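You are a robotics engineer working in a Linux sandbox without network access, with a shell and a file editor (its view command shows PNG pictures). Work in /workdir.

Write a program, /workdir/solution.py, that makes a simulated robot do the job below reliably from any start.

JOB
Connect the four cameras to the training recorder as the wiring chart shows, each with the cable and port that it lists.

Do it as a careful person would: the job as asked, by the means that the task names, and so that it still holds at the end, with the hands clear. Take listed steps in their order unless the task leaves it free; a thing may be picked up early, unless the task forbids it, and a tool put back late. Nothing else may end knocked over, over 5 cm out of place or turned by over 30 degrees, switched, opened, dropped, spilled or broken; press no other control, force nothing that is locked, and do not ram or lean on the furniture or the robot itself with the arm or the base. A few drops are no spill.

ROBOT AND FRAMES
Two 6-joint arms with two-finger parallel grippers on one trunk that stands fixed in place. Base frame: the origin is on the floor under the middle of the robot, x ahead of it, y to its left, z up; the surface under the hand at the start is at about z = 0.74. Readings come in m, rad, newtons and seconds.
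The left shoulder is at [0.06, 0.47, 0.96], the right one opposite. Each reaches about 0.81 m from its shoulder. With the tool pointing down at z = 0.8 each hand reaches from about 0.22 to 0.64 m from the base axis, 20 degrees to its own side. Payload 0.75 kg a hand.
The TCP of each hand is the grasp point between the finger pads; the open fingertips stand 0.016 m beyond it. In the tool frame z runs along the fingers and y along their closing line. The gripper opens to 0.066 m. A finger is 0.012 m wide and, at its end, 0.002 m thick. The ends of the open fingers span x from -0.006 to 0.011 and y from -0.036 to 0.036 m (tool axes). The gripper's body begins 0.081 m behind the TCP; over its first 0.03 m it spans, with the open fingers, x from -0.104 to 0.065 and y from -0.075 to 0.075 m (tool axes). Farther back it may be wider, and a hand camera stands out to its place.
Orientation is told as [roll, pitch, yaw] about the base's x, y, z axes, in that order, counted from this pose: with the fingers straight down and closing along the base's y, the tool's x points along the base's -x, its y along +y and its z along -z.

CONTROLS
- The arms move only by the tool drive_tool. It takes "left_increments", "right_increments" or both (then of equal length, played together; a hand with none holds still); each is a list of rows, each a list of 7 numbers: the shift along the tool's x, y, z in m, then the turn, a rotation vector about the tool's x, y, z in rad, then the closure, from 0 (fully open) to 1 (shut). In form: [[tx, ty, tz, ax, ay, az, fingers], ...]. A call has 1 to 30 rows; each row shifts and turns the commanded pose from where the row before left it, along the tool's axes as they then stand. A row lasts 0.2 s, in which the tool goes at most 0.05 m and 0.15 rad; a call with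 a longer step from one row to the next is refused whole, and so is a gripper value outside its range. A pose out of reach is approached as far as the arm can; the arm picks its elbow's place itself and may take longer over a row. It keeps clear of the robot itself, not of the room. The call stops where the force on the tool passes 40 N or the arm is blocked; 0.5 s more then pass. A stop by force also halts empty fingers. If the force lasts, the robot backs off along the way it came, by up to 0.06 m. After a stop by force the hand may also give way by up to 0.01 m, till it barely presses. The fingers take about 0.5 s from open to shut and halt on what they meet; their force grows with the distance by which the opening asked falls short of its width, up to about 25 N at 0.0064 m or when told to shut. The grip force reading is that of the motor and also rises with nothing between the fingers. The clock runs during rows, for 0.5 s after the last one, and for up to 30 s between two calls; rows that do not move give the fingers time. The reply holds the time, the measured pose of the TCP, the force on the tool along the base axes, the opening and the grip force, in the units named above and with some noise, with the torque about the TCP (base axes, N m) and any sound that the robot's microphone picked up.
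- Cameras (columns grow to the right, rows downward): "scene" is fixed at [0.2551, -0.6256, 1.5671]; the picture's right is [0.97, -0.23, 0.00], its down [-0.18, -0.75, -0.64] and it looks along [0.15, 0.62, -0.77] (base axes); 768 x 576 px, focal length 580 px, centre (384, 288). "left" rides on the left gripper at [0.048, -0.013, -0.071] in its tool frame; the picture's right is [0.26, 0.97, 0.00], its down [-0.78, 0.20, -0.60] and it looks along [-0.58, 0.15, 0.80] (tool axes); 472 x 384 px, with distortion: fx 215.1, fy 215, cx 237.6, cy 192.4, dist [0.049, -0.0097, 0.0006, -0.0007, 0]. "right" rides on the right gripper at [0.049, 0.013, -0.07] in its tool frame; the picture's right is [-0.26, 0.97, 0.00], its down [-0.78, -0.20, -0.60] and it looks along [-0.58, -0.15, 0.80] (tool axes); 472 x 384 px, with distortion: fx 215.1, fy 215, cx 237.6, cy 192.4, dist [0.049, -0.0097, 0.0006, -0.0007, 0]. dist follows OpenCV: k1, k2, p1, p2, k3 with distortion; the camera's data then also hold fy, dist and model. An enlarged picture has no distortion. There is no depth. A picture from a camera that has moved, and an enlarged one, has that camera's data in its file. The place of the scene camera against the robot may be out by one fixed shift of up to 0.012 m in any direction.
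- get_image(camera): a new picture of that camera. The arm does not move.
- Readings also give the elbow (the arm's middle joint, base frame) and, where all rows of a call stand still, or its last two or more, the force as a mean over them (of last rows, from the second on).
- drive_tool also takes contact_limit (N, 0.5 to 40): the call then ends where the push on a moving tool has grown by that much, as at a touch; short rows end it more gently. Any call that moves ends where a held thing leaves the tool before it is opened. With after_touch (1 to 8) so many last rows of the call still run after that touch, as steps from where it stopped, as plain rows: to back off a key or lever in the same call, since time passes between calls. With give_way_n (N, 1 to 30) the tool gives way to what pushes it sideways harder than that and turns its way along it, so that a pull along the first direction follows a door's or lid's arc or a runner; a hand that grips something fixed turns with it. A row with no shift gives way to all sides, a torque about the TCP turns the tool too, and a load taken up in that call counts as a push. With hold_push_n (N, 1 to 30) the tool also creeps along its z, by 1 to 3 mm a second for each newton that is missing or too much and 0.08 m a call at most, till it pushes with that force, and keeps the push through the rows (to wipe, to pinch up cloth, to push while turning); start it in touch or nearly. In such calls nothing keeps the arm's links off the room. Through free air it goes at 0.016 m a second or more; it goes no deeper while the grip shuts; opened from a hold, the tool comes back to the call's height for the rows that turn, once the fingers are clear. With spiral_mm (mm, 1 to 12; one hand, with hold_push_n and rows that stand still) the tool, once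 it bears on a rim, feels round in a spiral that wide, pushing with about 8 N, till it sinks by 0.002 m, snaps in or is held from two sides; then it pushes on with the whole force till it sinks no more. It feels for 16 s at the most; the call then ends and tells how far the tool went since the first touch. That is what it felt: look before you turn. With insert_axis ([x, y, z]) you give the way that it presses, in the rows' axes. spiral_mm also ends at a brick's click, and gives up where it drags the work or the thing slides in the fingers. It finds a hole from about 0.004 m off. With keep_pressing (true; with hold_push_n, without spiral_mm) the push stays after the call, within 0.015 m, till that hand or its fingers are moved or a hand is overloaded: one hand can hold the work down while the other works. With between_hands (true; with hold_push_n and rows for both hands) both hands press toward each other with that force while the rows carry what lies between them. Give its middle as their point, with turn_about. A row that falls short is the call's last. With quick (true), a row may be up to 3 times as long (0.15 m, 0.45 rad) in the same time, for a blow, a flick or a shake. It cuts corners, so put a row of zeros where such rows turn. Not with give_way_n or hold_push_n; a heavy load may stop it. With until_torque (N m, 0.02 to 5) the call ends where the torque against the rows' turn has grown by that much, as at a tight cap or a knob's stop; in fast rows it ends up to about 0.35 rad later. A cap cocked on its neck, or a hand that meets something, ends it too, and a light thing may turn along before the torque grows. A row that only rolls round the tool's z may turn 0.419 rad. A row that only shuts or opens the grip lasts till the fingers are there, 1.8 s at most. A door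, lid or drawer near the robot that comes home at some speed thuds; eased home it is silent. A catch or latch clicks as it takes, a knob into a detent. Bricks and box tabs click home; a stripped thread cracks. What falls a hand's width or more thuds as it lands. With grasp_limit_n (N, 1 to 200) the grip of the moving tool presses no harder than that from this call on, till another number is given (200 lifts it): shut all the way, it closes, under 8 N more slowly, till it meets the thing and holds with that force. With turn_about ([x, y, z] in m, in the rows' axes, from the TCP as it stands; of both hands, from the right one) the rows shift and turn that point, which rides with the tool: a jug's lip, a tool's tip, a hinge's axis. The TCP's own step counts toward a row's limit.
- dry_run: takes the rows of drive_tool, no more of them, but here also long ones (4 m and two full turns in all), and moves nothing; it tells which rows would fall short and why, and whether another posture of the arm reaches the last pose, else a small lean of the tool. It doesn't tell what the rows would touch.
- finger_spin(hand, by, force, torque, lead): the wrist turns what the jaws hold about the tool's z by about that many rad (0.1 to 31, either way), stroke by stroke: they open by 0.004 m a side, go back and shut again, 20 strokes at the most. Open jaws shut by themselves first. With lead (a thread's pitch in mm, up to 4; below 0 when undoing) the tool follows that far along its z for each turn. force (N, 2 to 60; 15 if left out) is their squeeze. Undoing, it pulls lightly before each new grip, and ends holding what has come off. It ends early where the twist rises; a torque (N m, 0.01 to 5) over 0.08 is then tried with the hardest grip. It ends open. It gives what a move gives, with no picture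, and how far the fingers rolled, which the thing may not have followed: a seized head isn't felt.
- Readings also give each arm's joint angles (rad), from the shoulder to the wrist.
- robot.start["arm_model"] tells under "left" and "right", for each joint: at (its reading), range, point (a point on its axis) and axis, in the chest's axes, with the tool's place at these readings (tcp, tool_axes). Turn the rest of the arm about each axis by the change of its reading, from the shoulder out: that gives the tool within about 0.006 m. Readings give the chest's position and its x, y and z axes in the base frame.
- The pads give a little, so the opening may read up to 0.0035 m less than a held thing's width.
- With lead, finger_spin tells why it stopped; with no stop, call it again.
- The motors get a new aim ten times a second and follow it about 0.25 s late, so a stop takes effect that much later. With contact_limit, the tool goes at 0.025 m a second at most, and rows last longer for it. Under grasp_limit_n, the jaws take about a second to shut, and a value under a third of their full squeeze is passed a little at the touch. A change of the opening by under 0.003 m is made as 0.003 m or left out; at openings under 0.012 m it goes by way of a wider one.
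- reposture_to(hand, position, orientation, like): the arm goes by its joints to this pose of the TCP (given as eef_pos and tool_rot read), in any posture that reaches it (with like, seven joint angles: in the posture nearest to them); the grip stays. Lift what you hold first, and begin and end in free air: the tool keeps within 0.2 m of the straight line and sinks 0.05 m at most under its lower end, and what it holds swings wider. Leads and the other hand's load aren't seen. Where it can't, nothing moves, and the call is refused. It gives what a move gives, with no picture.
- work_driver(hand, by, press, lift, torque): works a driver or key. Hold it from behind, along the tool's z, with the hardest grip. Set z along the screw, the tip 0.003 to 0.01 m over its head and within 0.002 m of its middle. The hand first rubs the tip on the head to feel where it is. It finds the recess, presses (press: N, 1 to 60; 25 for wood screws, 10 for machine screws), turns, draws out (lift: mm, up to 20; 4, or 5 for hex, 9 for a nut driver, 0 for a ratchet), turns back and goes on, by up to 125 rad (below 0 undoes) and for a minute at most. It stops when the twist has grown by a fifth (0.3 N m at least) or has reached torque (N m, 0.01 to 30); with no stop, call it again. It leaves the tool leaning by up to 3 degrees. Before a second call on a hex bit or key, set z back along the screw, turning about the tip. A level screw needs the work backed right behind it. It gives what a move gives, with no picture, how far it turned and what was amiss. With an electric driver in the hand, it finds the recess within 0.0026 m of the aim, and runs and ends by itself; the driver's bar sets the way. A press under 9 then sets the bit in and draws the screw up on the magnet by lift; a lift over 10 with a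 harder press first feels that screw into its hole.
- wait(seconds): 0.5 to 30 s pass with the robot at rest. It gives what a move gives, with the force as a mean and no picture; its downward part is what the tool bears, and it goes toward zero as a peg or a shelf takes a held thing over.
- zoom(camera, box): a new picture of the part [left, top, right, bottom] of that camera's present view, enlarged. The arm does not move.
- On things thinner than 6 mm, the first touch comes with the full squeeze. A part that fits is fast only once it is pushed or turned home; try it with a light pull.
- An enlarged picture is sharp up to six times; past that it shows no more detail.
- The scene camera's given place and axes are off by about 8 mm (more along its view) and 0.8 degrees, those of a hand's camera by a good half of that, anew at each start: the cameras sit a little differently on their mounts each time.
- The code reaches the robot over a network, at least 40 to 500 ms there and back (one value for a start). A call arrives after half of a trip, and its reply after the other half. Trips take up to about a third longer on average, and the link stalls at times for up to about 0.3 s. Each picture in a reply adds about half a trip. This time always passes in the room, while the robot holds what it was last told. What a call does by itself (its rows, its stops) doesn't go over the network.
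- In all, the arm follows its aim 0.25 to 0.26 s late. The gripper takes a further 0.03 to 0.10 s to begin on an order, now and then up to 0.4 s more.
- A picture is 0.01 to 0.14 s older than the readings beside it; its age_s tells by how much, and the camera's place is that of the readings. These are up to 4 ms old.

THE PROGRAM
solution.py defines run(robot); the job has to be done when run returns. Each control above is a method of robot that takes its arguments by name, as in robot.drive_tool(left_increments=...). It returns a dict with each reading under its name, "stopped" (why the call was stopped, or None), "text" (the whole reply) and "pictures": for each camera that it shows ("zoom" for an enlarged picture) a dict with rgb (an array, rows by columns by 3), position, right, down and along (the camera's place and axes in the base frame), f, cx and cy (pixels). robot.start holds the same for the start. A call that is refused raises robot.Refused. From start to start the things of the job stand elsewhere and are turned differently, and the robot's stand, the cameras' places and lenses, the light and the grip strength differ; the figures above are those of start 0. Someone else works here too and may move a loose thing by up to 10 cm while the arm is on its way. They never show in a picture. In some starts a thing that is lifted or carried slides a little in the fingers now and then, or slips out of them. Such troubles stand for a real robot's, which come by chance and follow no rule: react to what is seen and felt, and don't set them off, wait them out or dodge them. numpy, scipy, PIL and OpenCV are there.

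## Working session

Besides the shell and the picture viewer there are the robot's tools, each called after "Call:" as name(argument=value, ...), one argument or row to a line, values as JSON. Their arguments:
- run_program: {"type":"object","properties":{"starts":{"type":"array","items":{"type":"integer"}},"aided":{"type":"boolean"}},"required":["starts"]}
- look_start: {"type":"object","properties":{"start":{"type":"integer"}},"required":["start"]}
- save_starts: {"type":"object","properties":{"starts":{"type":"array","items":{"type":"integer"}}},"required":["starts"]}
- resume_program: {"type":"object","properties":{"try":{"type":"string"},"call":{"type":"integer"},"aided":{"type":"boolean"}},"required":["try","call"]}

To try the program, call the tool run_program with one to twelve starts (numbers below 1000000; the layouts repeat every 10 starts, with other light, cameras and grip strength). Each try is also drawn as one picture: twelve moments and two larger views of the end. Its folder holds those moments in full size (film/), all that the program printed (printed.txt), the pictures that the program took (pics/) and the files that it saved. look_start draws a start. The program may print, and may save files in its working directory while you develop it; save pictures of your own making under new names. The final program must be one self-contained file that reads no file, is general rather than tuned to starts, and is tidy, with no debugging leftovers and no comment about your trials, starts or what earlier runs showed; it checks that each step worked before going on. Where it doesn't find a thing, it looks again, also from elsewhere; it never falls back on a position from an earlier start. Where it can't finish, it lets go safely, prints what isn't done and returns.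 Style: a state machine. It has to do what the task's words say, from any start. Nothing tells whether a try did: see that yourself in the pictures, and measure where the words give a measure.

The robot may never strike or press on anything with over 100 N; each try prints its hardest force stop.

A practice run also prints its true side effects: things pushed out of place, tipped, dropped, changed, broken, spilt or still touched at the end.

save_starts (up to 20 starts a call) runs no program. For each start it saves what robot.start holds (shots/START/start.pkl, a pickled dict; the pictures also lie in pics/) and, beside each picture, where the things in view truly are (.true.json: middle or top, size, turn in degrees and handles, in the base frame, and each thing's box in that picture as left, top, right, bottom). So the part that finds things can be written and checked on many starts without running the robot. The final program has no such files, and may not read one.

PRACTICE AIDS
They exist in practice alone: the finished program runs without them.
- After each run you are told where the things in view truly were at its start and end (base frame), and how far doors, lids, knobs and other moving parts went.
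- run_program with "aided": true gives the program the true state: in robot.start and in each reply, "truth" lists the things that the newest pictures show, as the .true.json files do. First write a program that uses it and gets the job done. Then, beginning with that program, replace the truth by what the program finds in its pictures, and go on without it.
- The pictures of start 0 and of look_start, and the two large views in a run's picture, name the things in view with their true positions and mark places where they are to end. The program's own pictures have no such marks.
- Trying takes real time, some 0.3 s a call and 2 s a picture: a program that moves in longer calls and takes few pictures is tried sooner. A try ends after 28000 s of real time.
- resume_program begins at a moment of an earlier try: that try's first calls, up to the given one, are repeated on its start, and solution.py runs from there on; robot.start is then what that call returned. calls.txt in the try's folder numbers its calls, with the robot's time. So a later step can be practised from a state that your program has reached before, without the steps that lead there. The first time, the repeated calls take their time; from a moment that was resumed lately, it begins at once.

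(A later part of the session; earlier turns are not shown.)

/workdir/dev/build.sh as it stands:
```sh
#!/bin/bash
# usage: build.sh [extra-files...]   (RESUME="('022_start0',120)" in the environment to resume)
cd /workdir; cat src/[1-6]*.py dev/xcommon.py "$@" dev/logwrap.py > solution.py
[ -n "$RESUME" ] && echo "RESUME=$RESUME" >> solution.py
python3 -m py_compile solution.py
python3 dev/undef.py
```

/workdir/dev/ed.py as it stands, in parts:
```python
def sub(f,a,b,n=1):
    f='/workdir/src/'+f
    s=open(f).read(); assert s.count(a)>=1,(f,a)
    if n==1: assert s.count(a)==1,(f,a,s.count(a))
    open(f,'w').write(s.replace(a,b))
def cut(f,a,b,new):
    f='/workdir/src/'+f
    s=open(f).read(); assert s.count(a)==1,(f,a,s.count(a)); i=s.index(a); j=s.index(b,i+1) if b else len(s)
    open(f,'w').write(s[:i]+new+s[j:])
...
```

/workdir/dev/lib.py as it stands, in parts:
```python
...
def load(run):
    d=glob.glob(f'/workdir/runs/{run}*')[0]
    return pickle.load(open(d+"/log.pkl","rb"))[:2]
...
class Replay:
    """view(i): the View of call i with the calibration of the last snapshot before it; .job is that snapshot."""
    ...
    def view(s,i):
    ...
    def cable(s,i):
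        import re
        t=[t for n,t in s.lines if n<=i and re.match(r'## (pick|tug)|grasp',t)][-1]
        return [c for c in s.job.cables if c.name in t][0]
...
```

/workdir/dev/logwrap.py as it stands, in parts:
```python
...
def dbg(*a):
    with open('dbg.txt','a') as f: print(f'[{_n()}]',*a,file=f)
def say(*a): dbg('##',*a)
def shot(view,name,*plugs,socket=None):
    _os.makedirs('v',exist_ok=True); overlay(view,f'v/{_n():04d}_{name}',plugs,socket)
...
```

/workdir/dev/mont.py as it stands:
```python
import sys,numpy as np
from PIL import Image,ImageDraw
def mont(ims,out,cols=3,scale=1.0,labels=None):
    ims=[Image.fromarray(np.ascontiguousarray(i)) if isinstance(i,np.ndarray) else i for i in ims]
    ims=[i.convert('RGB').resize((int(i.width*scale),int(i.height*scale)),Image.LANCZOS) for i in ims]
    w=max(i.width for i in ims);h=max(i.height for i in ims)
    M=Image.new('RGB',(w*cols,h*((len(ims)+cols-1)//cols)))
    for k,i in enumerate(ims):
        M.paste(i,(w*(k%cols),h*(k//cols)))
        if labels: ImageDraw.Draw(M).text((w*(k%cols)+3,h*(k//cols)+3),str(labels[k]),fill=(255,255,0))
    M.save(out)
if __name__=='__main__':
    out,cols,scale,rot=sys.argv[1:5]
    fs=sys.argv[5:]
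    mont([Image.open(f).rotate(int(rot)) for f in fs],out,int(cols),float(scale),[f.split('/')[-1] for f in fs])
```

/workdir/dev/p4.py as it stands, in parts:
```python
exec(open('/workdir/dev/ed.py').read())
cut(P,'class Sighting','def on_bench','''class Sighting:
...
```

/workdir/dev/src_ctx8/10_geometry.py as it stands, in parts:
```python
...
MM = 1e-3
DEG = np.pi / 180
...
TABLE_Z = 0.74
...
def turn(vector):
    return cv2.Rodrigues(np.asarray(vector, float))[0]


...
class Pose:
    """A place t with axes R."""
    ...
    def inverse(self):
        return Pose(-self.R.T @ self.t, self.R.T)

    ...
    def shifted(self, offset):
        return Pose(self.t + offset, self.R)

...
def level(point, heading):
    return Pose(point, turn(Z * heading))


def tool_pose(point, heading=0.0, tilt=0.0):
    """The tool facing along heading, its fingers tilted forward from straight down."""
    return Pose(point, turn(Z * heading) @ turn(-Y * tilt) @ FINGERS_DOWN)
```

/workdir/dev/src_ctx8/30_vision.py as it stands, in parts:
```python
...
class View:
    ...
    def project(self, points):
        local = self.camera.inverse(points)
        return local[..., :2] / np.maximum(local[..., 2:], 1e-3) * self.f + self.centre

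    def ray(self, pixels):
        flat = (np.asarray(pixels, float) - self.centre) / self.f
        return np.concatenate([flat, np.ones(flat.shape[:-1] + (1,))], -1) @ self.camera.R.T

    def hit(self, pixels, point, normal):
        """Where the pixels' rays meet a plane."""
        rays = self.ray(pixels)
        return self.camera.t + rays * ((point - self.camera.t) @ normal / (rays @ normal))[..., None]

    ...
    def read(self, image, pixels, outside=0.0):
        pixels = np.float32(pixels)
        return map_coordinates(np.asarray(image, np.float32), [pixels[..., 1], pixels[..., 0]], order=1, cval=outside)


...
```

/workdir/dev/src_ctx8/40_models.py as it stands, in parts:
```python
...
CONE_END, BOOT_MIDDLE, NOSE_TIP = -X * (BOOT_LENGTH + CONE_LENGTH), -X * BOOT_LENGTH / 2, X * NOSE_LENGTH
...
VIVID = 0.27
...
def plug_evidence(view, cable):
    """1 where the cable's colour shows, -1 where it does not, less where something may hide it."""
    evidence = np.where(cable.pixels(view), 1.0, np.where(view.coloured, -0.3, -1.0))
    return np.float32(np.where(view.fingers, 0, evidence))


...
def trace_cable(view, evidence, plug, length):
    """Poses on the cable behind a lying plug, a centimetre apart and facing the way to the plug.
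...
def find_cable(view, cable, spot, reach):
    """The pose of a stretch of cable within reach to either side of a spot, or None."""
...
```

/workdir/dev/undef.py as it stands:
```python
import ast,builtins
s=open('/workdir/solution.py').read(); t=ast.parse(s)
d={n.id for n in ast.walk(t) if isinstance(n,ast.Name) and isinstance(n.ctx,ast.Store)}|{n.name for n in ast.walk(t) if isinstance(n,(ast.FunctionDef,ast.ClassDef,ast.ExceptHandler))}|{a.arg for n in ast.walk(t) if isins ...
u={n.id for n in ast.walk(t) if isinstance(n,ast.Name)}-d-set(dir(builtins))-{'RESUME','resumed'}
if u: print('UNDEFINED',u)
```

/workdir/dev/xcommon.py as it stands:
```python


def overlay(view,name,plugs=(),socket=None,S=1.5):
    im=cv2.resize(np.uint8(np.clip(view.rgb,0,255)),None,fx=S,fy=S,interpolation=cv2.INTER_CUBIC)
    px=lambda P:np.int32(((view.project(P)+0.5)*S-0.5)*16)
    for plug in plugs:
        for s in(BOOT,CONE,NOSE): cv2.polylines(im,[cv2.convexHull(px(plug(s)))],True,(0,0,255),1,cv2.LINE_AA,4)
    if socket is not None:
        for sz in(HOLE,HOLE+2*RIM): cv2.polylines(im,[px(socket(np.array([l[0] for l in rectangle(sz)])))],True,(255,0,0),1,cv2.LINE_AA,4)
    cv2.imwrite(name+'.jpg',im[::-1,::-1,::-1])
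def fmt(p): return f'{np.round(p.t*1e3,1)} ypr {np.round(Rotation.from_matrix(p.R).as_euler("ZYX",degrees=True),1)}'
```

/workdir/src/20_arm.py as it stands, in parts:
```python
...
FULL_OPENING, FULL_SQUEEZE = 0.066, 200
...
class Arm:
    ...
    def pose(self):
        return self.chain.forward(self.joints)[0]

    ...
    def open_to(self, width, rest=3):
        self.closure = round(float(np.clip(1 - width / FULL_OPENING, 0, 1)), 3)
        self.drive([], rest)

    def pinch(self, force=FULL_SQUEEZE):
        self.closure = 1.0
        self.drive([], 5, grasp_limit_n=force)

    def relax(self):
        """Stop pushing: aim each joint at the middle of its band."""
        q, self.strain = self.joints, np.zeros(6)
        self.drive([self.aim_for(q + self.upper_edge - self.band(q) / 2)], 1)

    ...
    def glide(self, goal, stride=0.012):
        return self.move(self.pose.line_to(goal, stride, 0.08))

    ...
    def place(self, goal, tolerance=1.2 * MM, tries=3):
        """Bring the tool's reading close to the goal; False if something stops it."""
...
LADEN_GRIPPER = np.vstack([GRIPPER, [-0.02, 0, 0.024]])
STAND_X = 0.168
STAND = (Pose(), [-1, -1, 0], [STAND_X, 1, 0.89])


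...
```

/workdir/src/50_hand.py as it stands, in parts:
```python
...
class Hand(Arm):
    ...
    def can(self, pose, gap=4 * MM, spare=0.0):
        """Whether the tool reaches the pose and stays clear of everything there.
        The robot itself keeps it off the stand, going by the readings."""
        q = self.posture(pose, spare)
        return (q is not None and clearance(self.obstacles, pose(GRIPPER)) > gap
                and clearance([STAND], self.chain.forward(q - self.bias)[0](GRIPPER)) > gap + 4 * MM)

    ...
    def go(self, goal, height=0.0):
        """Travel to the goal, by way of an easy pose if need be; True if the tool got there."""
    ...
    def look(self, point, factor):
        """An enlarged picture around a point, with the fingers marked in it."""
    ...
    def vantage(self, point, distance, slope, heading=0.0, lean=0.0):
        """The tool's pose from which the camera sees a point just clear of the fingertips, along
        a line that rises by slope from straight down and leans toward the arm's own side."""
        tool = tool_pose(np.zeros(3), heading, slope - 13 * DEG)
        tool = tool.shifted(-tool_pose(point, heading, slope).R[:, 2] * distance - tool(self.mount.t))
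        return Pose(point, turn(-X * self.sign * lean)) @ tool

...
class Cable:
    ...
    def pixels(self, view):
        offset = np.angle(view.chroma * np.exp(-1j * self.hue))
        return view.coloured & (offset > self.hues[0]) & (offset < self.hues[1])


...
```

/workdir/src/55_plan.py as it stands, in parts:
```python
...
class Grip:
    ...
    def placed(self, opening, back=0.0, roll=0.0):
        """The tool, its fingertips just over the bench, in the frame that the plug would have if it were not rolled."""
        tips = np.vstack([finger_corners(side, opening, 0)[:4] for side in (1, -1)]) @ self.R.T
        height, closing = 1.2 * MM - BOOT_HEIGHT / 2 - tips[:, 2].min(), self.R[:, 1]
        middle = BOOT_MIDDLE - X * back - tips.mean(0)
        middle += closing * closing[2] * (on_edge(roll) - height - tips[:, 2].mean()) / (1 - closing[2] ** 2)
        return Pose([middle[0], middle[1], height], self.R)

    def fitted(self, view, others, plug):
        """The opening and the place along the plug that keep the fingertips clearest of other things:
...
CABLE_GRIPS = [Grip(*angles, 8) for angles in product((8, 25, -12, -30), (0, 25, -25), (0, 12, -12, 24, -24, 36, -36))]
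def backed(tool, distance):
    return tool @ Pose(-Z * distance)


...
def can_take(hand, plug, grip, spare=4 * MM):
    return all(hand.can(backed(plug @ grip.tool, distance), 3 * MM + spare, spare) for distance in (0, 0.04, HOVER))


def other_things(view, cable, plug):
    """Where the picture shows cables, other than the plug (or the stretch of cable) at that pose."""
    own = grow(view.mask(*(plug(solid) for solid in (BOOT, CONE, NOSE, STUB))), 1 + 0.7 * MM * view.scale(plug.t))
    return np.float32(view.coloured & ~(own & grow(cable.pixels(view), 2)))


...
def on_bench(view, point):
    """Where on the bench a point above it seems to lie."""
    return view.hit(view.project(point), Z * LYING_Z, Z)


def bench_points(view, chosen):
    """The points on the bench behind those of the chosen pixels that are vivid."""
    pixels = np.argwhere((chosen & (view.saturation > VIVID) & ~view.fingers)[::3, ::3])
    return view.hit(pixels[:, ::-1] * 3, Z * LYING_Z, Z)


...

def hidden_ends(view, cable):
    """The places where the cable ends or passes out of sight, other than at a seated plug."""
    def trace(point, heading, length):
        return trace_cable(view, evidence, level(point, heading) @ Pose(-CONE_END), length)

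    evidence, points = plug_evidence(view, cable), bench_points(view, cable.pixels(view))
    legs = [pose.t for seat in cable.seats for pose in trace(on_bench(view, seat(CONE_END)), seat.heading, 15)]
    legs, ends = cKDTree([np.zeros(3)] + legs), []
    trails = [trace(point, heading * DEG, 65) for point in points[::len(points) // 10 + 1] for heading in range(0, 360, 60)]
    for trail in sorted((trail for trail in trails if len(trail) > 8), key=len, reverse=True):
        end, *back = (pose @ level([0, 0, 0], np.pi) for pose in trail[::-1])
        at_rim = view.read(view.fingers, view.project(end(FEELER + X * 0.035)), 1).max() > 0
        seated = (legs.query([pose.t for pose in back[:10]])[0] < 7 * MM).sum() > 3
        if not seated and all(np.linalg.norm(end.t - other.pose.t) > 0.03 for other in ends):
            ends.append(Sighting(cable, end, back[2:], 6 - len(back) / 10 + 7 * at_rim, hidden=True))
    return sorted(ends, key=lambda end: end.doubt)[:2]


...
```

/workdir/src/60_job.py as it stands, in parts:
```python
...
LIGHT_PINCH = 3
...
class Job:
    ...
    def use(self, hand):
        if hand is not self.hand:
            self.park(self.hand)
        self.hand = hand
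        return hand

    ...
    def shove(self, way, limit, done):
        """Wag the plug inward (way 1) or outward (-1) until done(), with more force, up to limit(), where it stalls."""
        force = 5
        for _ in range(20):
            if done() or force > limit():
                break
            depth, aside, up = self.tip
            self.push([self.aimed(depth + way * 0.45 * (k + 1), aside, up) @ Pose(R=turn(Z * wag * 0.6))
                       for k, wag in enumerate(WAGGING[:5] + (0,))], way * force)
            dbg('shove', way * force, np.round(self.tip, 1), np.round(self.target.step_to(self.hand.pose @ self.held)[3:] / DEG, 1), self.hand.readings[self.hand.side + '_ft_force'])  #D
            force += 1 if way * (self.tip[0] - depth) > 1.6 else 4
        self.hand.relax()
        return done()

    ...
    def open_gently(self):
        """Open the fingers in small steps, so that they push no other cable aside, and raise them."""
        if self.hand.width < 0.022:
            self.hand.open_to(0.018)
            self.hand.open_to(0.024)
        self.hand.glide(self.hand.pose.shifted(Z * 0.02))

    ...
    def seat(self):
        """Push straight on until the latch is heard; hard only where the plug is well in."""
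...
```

View /workdir/runs/039_start128/film/11_949s.png

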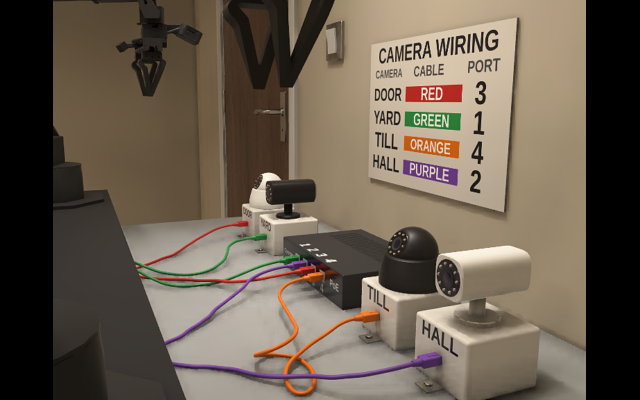

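```bash
cd /workdir && cat > dev/peek.py <<'E'
def resumed(job):
    for hand,y,hd in ((job.hands[0],0.05,115),(job.hands[0],0.25,-140),(job.hands[0],0.2,140),(job.hands[0],0.2,180),(job.hands[0],0.3,-110)):
        job.use(hand).open_to(FULL_OPENING)
        for x,z,t in product((0.3,0.34,0.38),(0.8,0.84),(15,0)):
            p=tool_pose([x,y,z],hd*DEG,t*DEG)
            if hand.can(p,0.01) and hand.go(p):
                v=hand.look(np.array([0.165,0.15,0.75]),1.5); shot(v,'peek'); dbg('peek',y,hd,x,z,t); break
        else: dbg('none',y,hd)
    return None
E
RESUME="[('039_start128',456)]" dev/build.sh dev/peek.py
```

```text
(no output)
```

Call:
resume_program(
  try="runs/039_start128",
  call=456,
)

```text
start 128: the program ran to its end; ended at 940 s after 15 calls; force stops 0; side effects: cw green cable is still touched; picture: runs/040_start128/film.png
truly, at the start (base frame, m): red network cable middle [0.294, 0.218, 0.743]; red plug middle [0.194, 0.064, 0.745], turned 155.0 degrees; red plug middle [0.237, 0.043, 0.745], turned 155.0 degrees; green network cable middle [0.336, -0.179, 0.743]; green plug middle [0.314, 0.004, 0.745], turned -1.0 degrees; green plug middle [0.362, 0.003, 0.745], turned -1.0 degrees; orange network cable middle [0.419, 0.376, 0.744]; orange plug middle [0.373, 0.203, 0.745], turned 164.0 degrees; orange plug middle [0.419, 0.189, 0.745], turned 164.0 degrees; purple network cable middle [0.249, -0.245, 0.743]; purple plug middle [0.253, -0.061, 0.745], turned -9.0 degrees; purple plug middle [0.3, -0.068, 0.745], turned -9.0 degrees
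truly, at the end (base frame, m): red network cable middle [0.304, 0.186, 0.752]; red plug middle [0.457, -0.008, 0.772], turned -90.0 degrees; red plug middle [0.457, 0.38, 0.772], turned -89.0 degrees; green network cable middle [0.3, 0.136, 0.756]; green plug middle [0.457, 0.244, 0.772], turned -88.0 degrees; green plug middle [0.457, 0.064, 0.772], turned -90.0 degrees; orange network cable middle [0.354, -0.211, 0.757]; orange plug middle [0.457, -0.044, 0.772], turned -90.0 degrees; orange plug middle [0.457, -0.225, 0.772], turned -91.0 degrees; purple network cable middle [0.303, -0.166, 0.753]; purple plug middle [0.457, 0.028, 0.772], turned -90.0 degrees; purple plug middle [0.457, -0.36, 0.772], turned -91.0 degrees
```

```bash
cd /workdir && cut -c1-200 runs/040_start128/dbg.txt | head -20; ls runs/040_start128/v; cat dev/pics.sh
```

```text
[460] peek 0.05 115 0.34 0.8 0
[464] peek 0.25 -140 0.3 0.8 15
[465] none 0.2 140
[468] peek 0.2 180 0.3 0.8 15
[471] peek 0.3 -110 0.3 0.8 15
0460_peek.jpg
0464_peek.jpg
0468_peek.jpg
0471_peek.jpg
#!/bin/bash
# usage: pics.sh RUN lo hi [regex] [cols] [scale] [max]
cd /workdir; d=$(ls -d runs/$1* | head -1)
python3 dev/mont.py /tmp/m.png ${5:-4} ${6:-0.45} 0 $(ls $d/v/* | awk -F'/' -v a=$2 -v b=$3 '{split($4,x,"_"); if (x[1]+0>=a && x[1]+0<=b) print}' | grep -E "${4:-.}" | head -${7:-12})
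```

```bash
cd /workdir && dev/pics.sh 040_start128 0 999 peek 2 0.9
```

```text
(no output)
```

View /tmp/m.png

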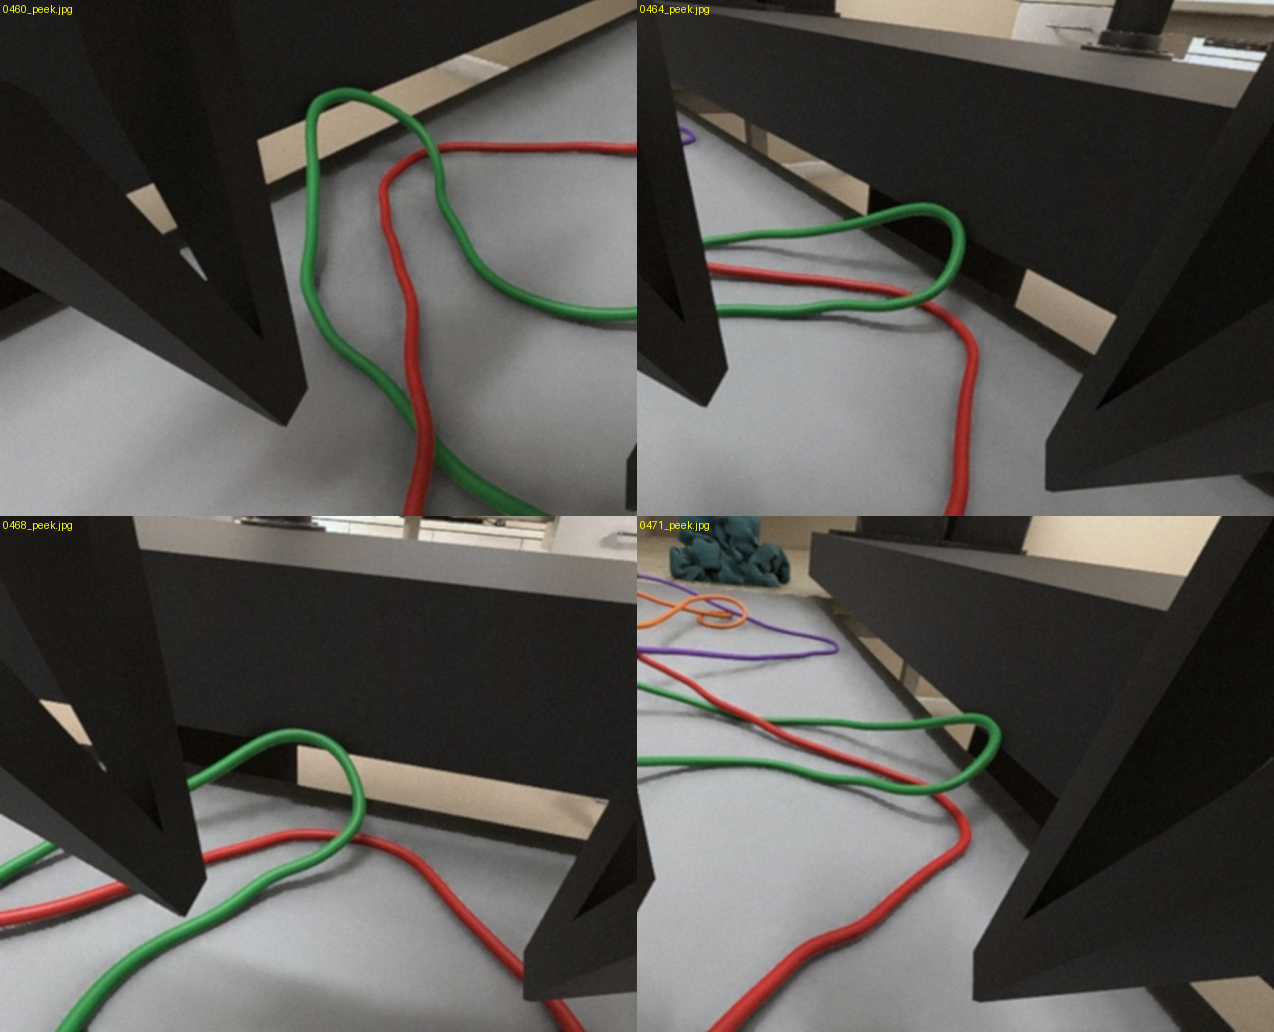

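```bash
cd /workdir && cat > /tmp/g.py <<'E'
exec(open('/workdir/dev/lib.py').read())
R=Replay('040_start128'); R.base=456
R.snaps=pickle.load(open('/workdir/runs/039_start128/log.pkl','rb'))[2]
ims=[]
for i in (460,464,468,471):
    v=R.view(i); im=np.uint8(np.clip(v.rgb,0,255)).copy()
    for x,z,c in ((0.165,0.76,(255,255,0)),(0.165,0.77,(0,255,255)),(0.165,0.86,(255,0,255)),(0.15,0.74,(0,0,255))):
        p=np.array([[x,y,z] for y in np.arange(-0.5,0.6,0.01)]); p=p[v.camera.inverse(p)[:,2]>0.03]
        cv2.polylines(im,[np.int32(v.project(p))],False,c,1)
    print(i,np.round(v.camera.t,3))
    ims.append(cv2.resize(im[::-1,::-1,::-1],None,fx=1.35,fy=1.35))
cv2.imwrite('/tmp/m.png',np.vstack([np.hstack(ims[:2]),np.hstack(ims[2:])]))
E
python3 /tmp/g.py
```

```text
460 [0.4 0.  0.9]
464 [0.3 0.3 0.8]
468 [0.4 0.2 0.8]
471 [0.3 0.4 0.8]
```

View /tmp/m.png

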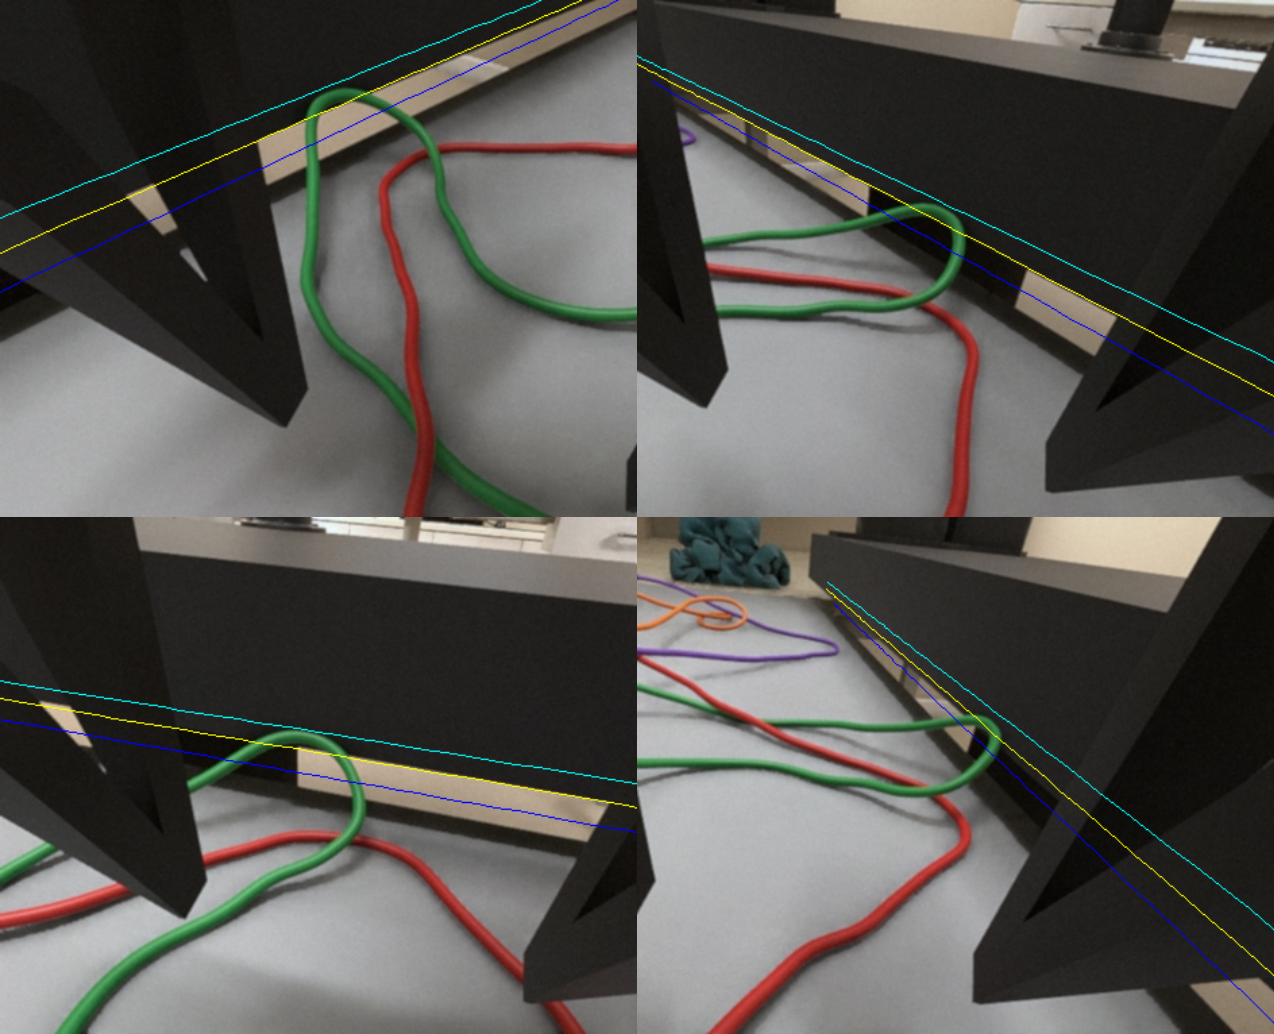

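```bash
cd /workdir && cp -r src dev/src_ctx9 && cat dev/ed.py && cat > /tmp/e1.py <<'E'
exec(open('/workdir/dev/ed.py').read())
sub(A,"STAND_X = 0.168\n","STAND_X = 0.168\nSTAND_FOOT = np.array([0.165, 0, 0.76])\n")
cut(P,"def hidden_ends(view, cable):","    for trail in sorted((trail for trail in trails",'''def cable_trails(view, cable):
    """Trails along all that shows of a cable, in both directions."""
    evidence, points = plug_evidence(view, cable), bench_points(view, cable.pixels(view))
    trails = [trace_cable(view, evidence, level(point, heading * DEG) @ Pose(-CONE_END), 65)
              for point in points[::len(points) // 10 + 1] for heading in range(0, 360, 60)]
    return sorted((trail for trail in trails if len(trail) > 8), key=len, reverse=True)


def hidden_ends(view, cable):
    """The places where the cable ends or passes out of sight, other than at a seated plug."""
    starts = [level(on_bench(view, seat(CONE_END)), seat.heading) @ Pose(-CONE_END) for seat in cable.seats]
    legs = [pose.t for start in starts for pose in trace_cable(view, plug_evidence(view, cable), start, 15)]
    legs, ends = cKDTree([np.zeros(3)] + legs), []
''')
sub(P,"    for trail in sorted((trail for trail in trails if len(trail) > 8), key=len, reverse=True):","    for trail in cable_trails(view, cable):")
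E
python3 /tmp/e1.py && sed -n '/^def cable_trails/,/^def shows_plug/p' src/55_plan.py
```

```text
def sub(f,a,b,n=1):
    f='/workdir/src/'+f
    s=open(f).read(); assert s.count(a)>=1,(f,a)
    if n==1: assert s.count(a)==1,(f,a,s.count(a))
    open(f,'w').write(s.replace(a,b))
def cut(f,a,b,new):
    f='/workdir/src/'+f
    s=open(f).read(); assert s.count(a)==1,(f,a,s.count(a)); i=s.index(a); j=s.index(b,i+1) if b else len(s)
    open(f,'w').write(s[:i]+new+s[j:])
A,V,M,H,P,J='20_arm.py','30_vision.py','40_models.py','50_hand.py','55_plan.py','60_job.py'
def cable_trails(view, cable):
    """Trails along all that shows of a cable, in both directions."""
    evidence, points = plug_evidence(view, cable), bench_points(view, cable.pixels(view))
    trails = [trace_cable(view, evidence, level(point, heading * DEG) @ Pose(-CONE_END), 65)
              for point in points[::len(points) // 10 + 1] for heading in range(0, 360, 60)]
    return sorted((trail for trail in trails if len(trail) > 8), key=len, reverse=True)


def hidden_ends(view, cable):
    """The places where the cable ends or passes out of sight, other than at a seated plug."""
    starts = [level(on_bench(view, seat(CONE_END)), seat.heading) @ Pose(-CONE_END) for seat in cable.seats]
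    legs = [pose.t for start in starts for pose in trace_cable(view, plug_evidence(view, cable), start, 15)]
    legs, ends = cKDTree([np.zeros(3)] + legs), []
    for trail in cable_trails(view, cable):
        end, *back = (pose @ level([0, 0, 0], np.pi) for pose in trail[::-1])
        at_rim = view.read(view.fingers, view.project(end(FEELER + X * 0.035)), 1).max() > 0
        seated = (legs.query([pose.t for pose in back[:10]])[0] < 7 * MM).sum() > 3
        if not seated and all(np.linalg.norm(end.t - other.pose.t) > 0.03 for other in ends):
            ends.append(Sighting(cable, end, back[2:], 6 - len(back) / 10 + 7 * at_rim, hidden=True))
    return sorted(ends, key=lambda end: end.doubt)[:2]


def shows_plug(view, socket):
```

```bash
cd /workdir && cat > dev/tidyx.py <<'E'
def leaning_point(view, cable):
    pixels = np.argwhere(cable.pixels(view) & (view.saturation > 1.3 * VIVID) & ~view.fingers)[:, ::-1]
    points = view.hit(pixels, STAND_FOOT, X)
    points = points[(view.ray(pixels)[:, 0] < 0) & (np.abs(points - STAND_FOOT - Z * 0.028) < [1, 0.45, 0.03]).all(1)]
    dbg('lean', cable.name, len(points), np.round(points.max(0), 3) if len(points) else '')
    return np.median(points, 0) if len(points) > 15 else None
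def lookback(job,hand,y):
    job.use(hand).open_to(FULL_OPENING,0)
    point=STAND_FOOT+Y*y
    for heading,dist,slope in product((180,160,-160,140,-140),(0.24,0.2),(68,60)):
        p=hand.vantage(point,dist,slope*DEG,heading*DEG)
        if hand.can(p,0.012) and hand.go(p):
            dbg('back',heading,dist,slope,fmt(p))
            v=hand.look(point,1.4); shot(v,'back'); return v
def resumed(job):
    for k in range(3):
        hand=job.hands[0]
        v=lookback(job,hand,0.16)
        found=[(c,leaning_point(v,c)) for c in job.cables]; found=[f for f in found if f[1] is not None]
        if not found: break
        cable,contact=found[0]
        point=np.array([0.24,contact[1],TABLE_Z])
        lean = np.arctan2(max(0.08 - point[1] * hand.sign, -0.02), 0.4)
        hand.go(hand.vantage(point - Y * hand.sign * 0.05, 0.36, 10 * DEG, 0, lean + 7 * DEG))
        view=hand.look(point+X*0.02,2.0)
        spots=[p@Pose(-BOOT_MIDDLE) for t in cable_trails(view,cable)[:4] for p in t[2:-2]]
        spots=sorted(spots,key=lambda s:np.linalg.norm(s.t-contact))[:40]
        ways=[]
        for s in spots:
            others=other_things(view,cable,s)
            for g in islice((g for g in sorted(CABLE_GRIPS,key=lambda g:g.cost) if not g.roll and can_take(hand,s,g)),1):
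                ways.append((g.cost+30*g.fitted(view,others,s)[0]+50*np.linalg.norm(s(BOOT_MIDDLE)-contact),s,g))
        cost,s,g=min(ways,key=lambda w:w[0]); shot(view,'top',s); dbg('spot',fmt(s),g.name,cost)
        spot,grip=s@Pose(BOOT_MIDDLE),Pose(-BOOT_MIDDLE)@g.placed(0.02)
        for height, reach in ((0.05, 0.015), (0.018, 0.007)):
            hand.open_to(0.02 if height < 0.03 else FULL_OPENING, 0)
            hand.go((spot @ grip).shifted(Z * height))
            view = hand.look(spot.t, 2.4)
            spot = find_cable(view, cable, spot, reach)
            shot(view, 'tug', *[spot @ Pose(-BOOT_MIDDLE)] if spot else [])
        tool = spot @ grip
        hand.place(tool.shifted(Z * 0.011), 1.5 * MM, 2)
        hand.place(tool.shifted(-Z * 2 * MM), 2 * MM, 2)
        hand.pinch(); dbg('w',hand.width)
        hand.glide(tool.shifted(Z*6*MM)); hand.pinch(LIGHT_PINCH)
        side=np.sign(spot.t[1]-contact[1])
        goal=tool.shifted(X*DX+Y*side*DY)
        hand.glide(goal.shifted(Z*0.006)); hand.glide(goal); dbg('w',hand.width)
        job.open_gently(); hand.glide(backed(hand.pose, 0.03), 0.02)
    return None
DX,DY=0.06,0.03
E
RESUME="[('039_start128',456)]" dev/build.sh dev/tidyx.py
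```

```text
(no output)
```

Call:
resume_program(
  try="runs/039_start128",
  call=456,
)

```text
start 128: the program crashed; ended at 924 s after 5 calls; force stops 0; side effects: cw green cable is still touched; picture: runs/041_start128/film.png
truly, at the start (base frame, m): red network cable middle [0.294, 0.218, 0.743]; red plug middle [0.194, 0.064, 0.745], turned 155.0 degrees; red plug middle [0.237, 0.043, 0.745], turned 155.0 degrees; green network cable middle [0.336, -0.179, 0.743]; green plug middle [0.314, 0.004, 0.745], turned -1.0 degrees; green plug middle [0.362, 0.003, 0.745], turned -1.0 degrees; orange network cable middle [0.419, 0.376, 0.744]; orange plug middle [0.373, 0.203, 0.745], turned 164.0 degrees; orange plug middle [0.419, 0.189, 0.745], turned 164.0 degrees; purple network cable middle [0.249, -0.245, 0.743]; purple plug middle [0.253, -0.061, 0.745], turned -9.0 degrees; purple plug middle [0.3, -0.068, 0.745], turned -9.0 degrees
truly, at the end (base frame, m): red network cable middle [0.304, 0.186, 0.752]; red plug middle [0.457, -0.008, 0.772], turned -90.0 degrees; red plug middle [0.457, 0.38, 0.772], turned -89.0 degrees; green network cable middle [0.3, 0.136, 0.756]; green plug middle [0.457, 0.244, 0.772], turned -88.0 degrees; green plug middle [0.457, 0.064, 0.772], turned -90.0 degrees; orange network cable middle [0.354, -0.211, 0.757]; orange plug middle [0.457, -0.044, 0.772], turned -90.0 degrees; orange plug middle [0.457, -0.225, 0.772], turned -91.0 degrees; purple network cable middle [0.303, -0.166, 0.753]; purple plug middle [0.457, 0.028, 0.772], turned -90.0 degrees; purple plug middle [0.457, -0.36, 0.772], turned -91.0 degrees
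Traceback (most recent call last):
  File "solution.py", line 1955, in run
    if 'resumed' in globals(): state=resumed(job) or None
                                     ~~~~~~~^^^^^
  File "solution.py", line 1873, in resumed
    cost,s,g=min(ways,key=lambda w:w[0]); shot(view,'top',s); dbg('spot',fmt(s),g.name,cost)
             ~~~^^^^^^^^^^^^^^^^^^^^^^^^
ValueError: min() iterable argument is empty
```

```bash
cd /workdir && cut -c1-200 runs/041_start128/dbg.txt | head; dev/pics.sh 041_start128 0 999 . 2 0.9; ls runs/041_start128/pics | head
```

```text
[458] back 180 0.24 68 [301.8 147.3 848.4] ypr [ -0.  55. 180.]
[459] lean orange 0 
[459] lean green 369 [0.165 0.174 0.769]
[459] lean red 0 
[459] lean purple 0 
512_zoom.json
512_zoom.png
514_zoom.json
514_zoom.png
```

View /tmp/m.png

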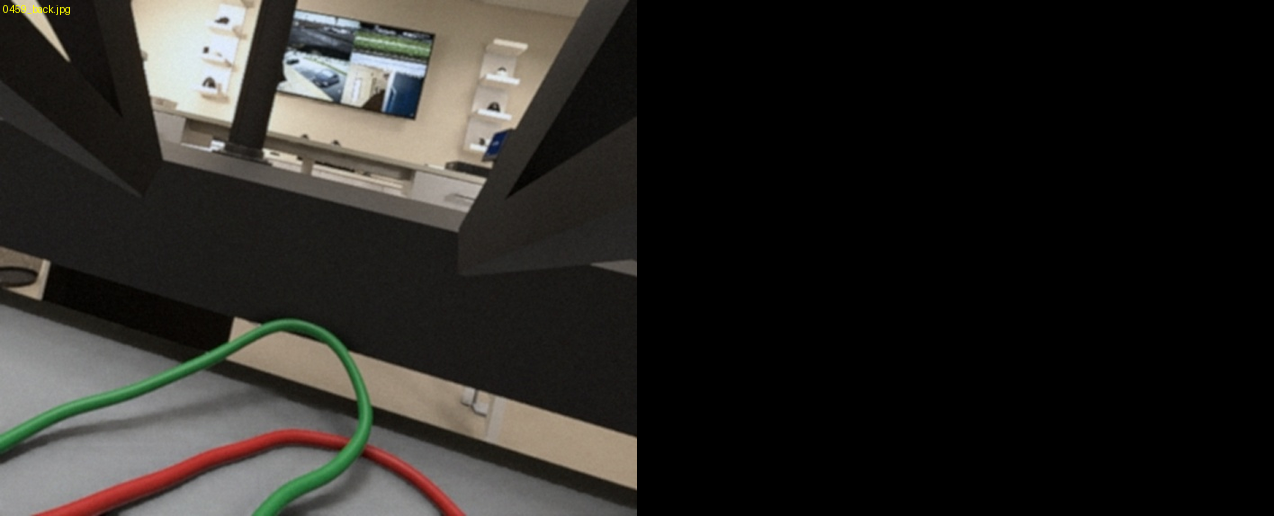

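```bash
cd /workdir && python3 - <<'E'
s=open('dev/tidyx.py').read()
s=s.replace("spots=sorted(spots,key=lambda s:np.linalg.norm(s.t-contact))[:40]","spots=[s for s in spots if np.linalg.norm(s.t-contact)<0.16]; dbg(len(spots)); shot(view,'all',*spots)").replace("hand.look(point,1.4)","hand.look(point,1.1)")
open('dev/tidyx.py','w').write(s)
E
RESUME="[('039_start128',456)]" dev/build.sh dev/tidyx.py
```

```text
(no output)
```

Call:
resume_program(
  try="runs/039_start128",
  call=456,
)

```text
start 128: the program ran to its end; ended at 1042 s after 62 calls; force stops 0; side effects: none; picture: runs/042_start128/film.png
truly, at the start (base frame, m): red network cable middle [0.294, 0.218, 0.743]; red plug middle [0.194, 0.064, 0.745], turned 155.0 degrees; red plug middle [0.237, 0.043, 0.745], turned 155.0 degrees; green network cable middle [0.336, -0.179, 0.743]; green plug middle [0.314, 0.004, 0.745], turned -1.0 degrees; green plug middle [0.362, 0.003, 0.745], turned -1.0 degrees; orange network cable middle [0.419, 0.376, 0.744]; orange plug middle [0.373, 0.203, 0.745], turned 164.0 degrees; orange plug middle [0.419, 0.189, 0.745], turned 164.0 degrees; purple network cable middle [0.249, -0.245, 0.743]; purple plug middle [0.253, -0.061, 0.745], turned -9.0 degrees; purple plug middle [0.3, -0.068, 0.745], turned -9.0 degrees
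truly, at the end (base frame, m): red network cable middle [0.304, 0.187, 0.751]; red plug middle [0.457, -0.008, 0.772], turned -90.0 degrees; red plug middle [0.457, 0.38, 0.772], turned -89.0 degrees; green network cable middle [0.291, 0.142, 0.752]; green plug middle [0.457, 0.245, 0.772], turned -90.0 degrees; green plug middle [0.457, 0.064, 0.772], turned -90.0 degrees; orange network cable middle [0.354, -0.211, 0.757]; orange plug middle [0.457, -0.044, 0.772], turned -90.0 degrees; orange plug middle [0.457, -0.225, 0.772], turned -91.0 degrees; purple network cable middle [0.304, -0.166, 0.753]; purple plug middle [0.457, 0.028, 0.772], turned -90.0 degrees; purple plug middle [0.457, -0.36, 0.772], turned -91.0 degrees
```

```bash
cd /workdir && cut -c1-200 runs/042_start128/dbg.txt | grep -v "lean.* 0 $" | head -40; dev/pics.sh 042_start128 0 999 'back|top|tug' 4 0.5
```

```text
[458] back 180 0.24 68 [301.8 147.3 848.4] ypr [ -0.  55. 180.]
[459] lean green 187 [0.165 0.173 0.767]
[461] 129
[461] spot [224.7 175.2 745.5] ypr [140.   0.   0.] (25, 0, 0) 5.05801754121584
[469] w 0.0032
[472]    [text] left hand out of reach, approached as far as the arm can: row 6 (row 6: joint 6 at its end (1 is at the shoulder); short by 0.013 m and 0.017 rad)
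[473]    [text] left hand out of reach, approached as far as the arm can: row 2 (row 2: joint 6 at its end (1 is at the shoulder); short by 0.011 m and 0.017 rad)
[473] w 0.0046
[478] back 180 0.24 68 [301.8 147.3 848.4] ypr [ -0.  55. 180.]
[479] lean green 268 [0.165 0.194 0.772]
[481] 44
[481] spot [233.8 106.2 745.5] ypr [136.   0.   0.] (25, 0, 0) 6.758688320194991
[489] w 0.0035
[493] w 0.0046
[498] back 180 0.24 68 [301.8 147.3 848.4] ypr [ -0.  55. 180.]
[499] lean green 1221 [0.165 0.166 0.818]
[501] 116
[501] spot [226.7 162.4 745.5] ypr [-168.    0.    0.] (25, 0, 0) 5.670671901810145
[510] w 0.0
[514] w 0.0
```

View /tmp/m.png

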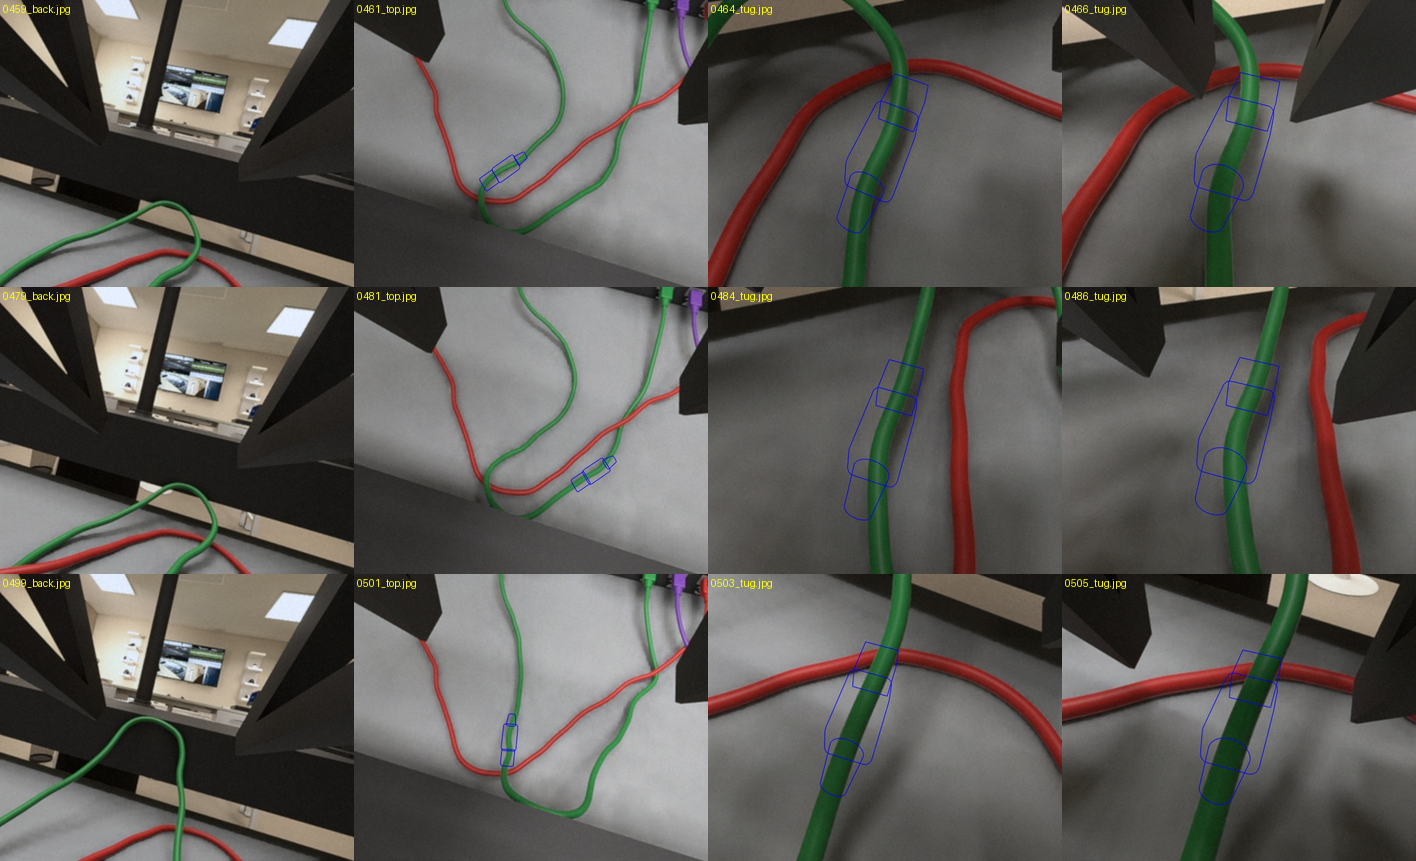

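```bash
cd /workdir && python3 - <<'E'
s=open('dev/tidyx.py').read()
s=s.replace("for k in range(3):","contact=np.array([0.165,0.16,0.76])\n    for k in range(8):")
s=s.replace("        if not found: break\n        cable,contact=found[0]\n","        if found: cable,contact=found[0]\n        say('TUCK' if found else 'SPOIL')\n")
s=s.replace("50*np.linalg.norm(s(BOOT_MIDDLE)-contact)","50*abs(s(BOOT_MIDDLE)[0]-0.24)+3*abs(s.R[1,0])")
a=s.index("        side=np.sign"); b=s.index("        job.open_gently()")
s=s[:a]+'''        away=spot.R[:,0]*np.sign(spot.R[0,0])
        if found:
            dip=Pose(spot.t,turn(np.cross(away,Z)*DIP*DEG))@Pose(-spot.t)@tool
            hand.glide(dip.shifted(away*0.04+Z*0.003)); hand.glide(dip.shifted(-away*0.012+Z*0.001),0.006)
        else:
            hand.glide(tool.shifted(away*0.06+Z*0.004)); hand.glide(tool.shifted(away*0.06+Z*0.03)); hand.glide(tool.shifted(Z*0.025))
        dbg('w',hand.width)
'''+s[b:]
s=s.replace("hand.glide(tool.shifted(Z*6*MM)); hand.pinch(LIGHT_PINCH)","hand.relax()")+"DIP=10\n"
open('dev/tidyx.py','w').write(s)
E
python3 -c "
import numpy as np,cv2
a=np.array([1.,0,0]); R=cv2.Rodrigues(np.cross(a,[0,0,1])*0.2)[0]; print(R@-a)"
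RESUME="[('039_start128',456)]" dev/build.sh dev/tidyx.py
```

```text
[-0.98006658  0.         -0.19866933]
```

Call:
resume_program(
  try="runs/039_start128",
  call=456,
)

```text
start 128: the program ran to its end; ended at 1245 s after 158 calls; force stops 0; side effects: none; picture: runs/043_start128/film.png
truly, at the start (base frame, m): red network cable middle [0.294, 0.218, 0.743]; red plug middle [0.194, 0.064, 0.745], turned 155.0 degrees; red plug middle [0.237, 0.043, 0.745], turned 155.0 degrees; green network cable middle [0.336, -0.179, 0.743]; green plug middle [0.314, 0.004, 0.745], turned -1.0 degrees; green plug middle [0.362, 0.003, 0.745], turned -1.0 degrees; orange network cable middle [0.419, 0.376, 0.744]; orange plug middle [0.373, 0.203, 0.745], turned 164.0 degrees; orange plug middle [0.419, 0.189, 0.745], turned 164.0 degrees; purple network cable middle [0.249, -0.245, 0.743]; purple plug middle [0.253, -0.061, 0.745], turned -9.0 degrees; purple plug middle [0.3, -0.068, 0.745], turned -9.0 degrees
truly, at the end (base frame, m): red network cable middle [0.305, 0.186, 0.751]; red plug middle [0.457, -0.008, 0.772], turned -91.0 degrees; red plug middle [0.457, 0.38, 0.772], turned -88.0 degrees; green network cable middle [0.292, 0.127, 0.753]; green plug middle [0.457, 0.245, 0.772], turned -88.0 degrees; green plug middle [0.457, 0.064, 0.772], turned -89.0 degrees; orange network cable middle [0.354, -0.211, 0.757]; orange plug middle [0.457, -0.044, 0.772], turned -90.0 degrees; orange plug middle [0.457, -0.225, 0.772], turned -91.0 degrees; purple network cable middle [0.304, -0.166, 0.753]; purple plug middle [0.457, 0.028, 0.772], turned -89.0 degrees; purple plug middle [0.457, -0.36, 0.772], turned -91.0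 degrees
```

```bash
cd /workdir && cut -c1-150 runs/043_start128/dbg.txt | grep -v "lean.* 0 $\|back 180\|^\[[0-9]*\] [0-9]*$" | head -60; dev/pics.sh 043_start128 0 999 'back|top' 4 0.5 16
```

```text
[459] lean green 176 [0.165 0.173 0.767]
[459] ## TUCK
[461] spot [284.1  67.2 745.5] ypr [-4.  0.  0.] (8, 0, 0) 1.8326284233923442
[468] w 0.0037
[471]    [text] left hand out of reach, approached as far as the arm can: row 9 (row 9: the arm would meet the robot's body; short by 0.005 m and 0.0 
[471] w 0.0037
[478] ## SPOIL
[480] spot [283.4  69.1 745.5] ypr [-4.  0.  0.] (8, 0, 0) 1.7958317847239955
[487] w 0.0035
[491] w 0.0035
[498] ## SPOIL
[500] spot [282.9  72.8 745.5] ypr [-8.  0.  0.] (8, 0, 0) 1.9881672297292492
[508] w 0.0037
[512] w 0.0037
[519] ## SPOIL
[521] spot [225.4  86.  745.5] ypr [172.   0.   0.] (25, 0, 0) 1.9874388182159295
[529] w 0.0037
[533] w 0.0037
[539] ## SPOIL
[541] spot [224.6  82.7 745.5] ypr [172.   0.   0.] (25, 0, 0) 2.0294463159380953
[549] w 0.0037
[553] w 0.0037
[559] ## SPOIL
[561] spot [226.2  80.6 745.5] ypr [172.   0.   0.] (25, 0, 0) 1.9452093613577262
[568] w 0.0037
[572] w 0.0037
[578] ## SPOIL
[580] spot [225.1  76.7 745.5] ypr [176.   0.   0.] (25, 0, 0) 1.790882745663737
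[587] w 0.0037
[591] w 0.0037
[597] ## SPOIL
[599] spot [224.5  76.6 745.5] ypr [172.   0.   0.] (25, 0, 0) 2.032414031699078
[606] w 0.0035
[610] w 0.0035
```

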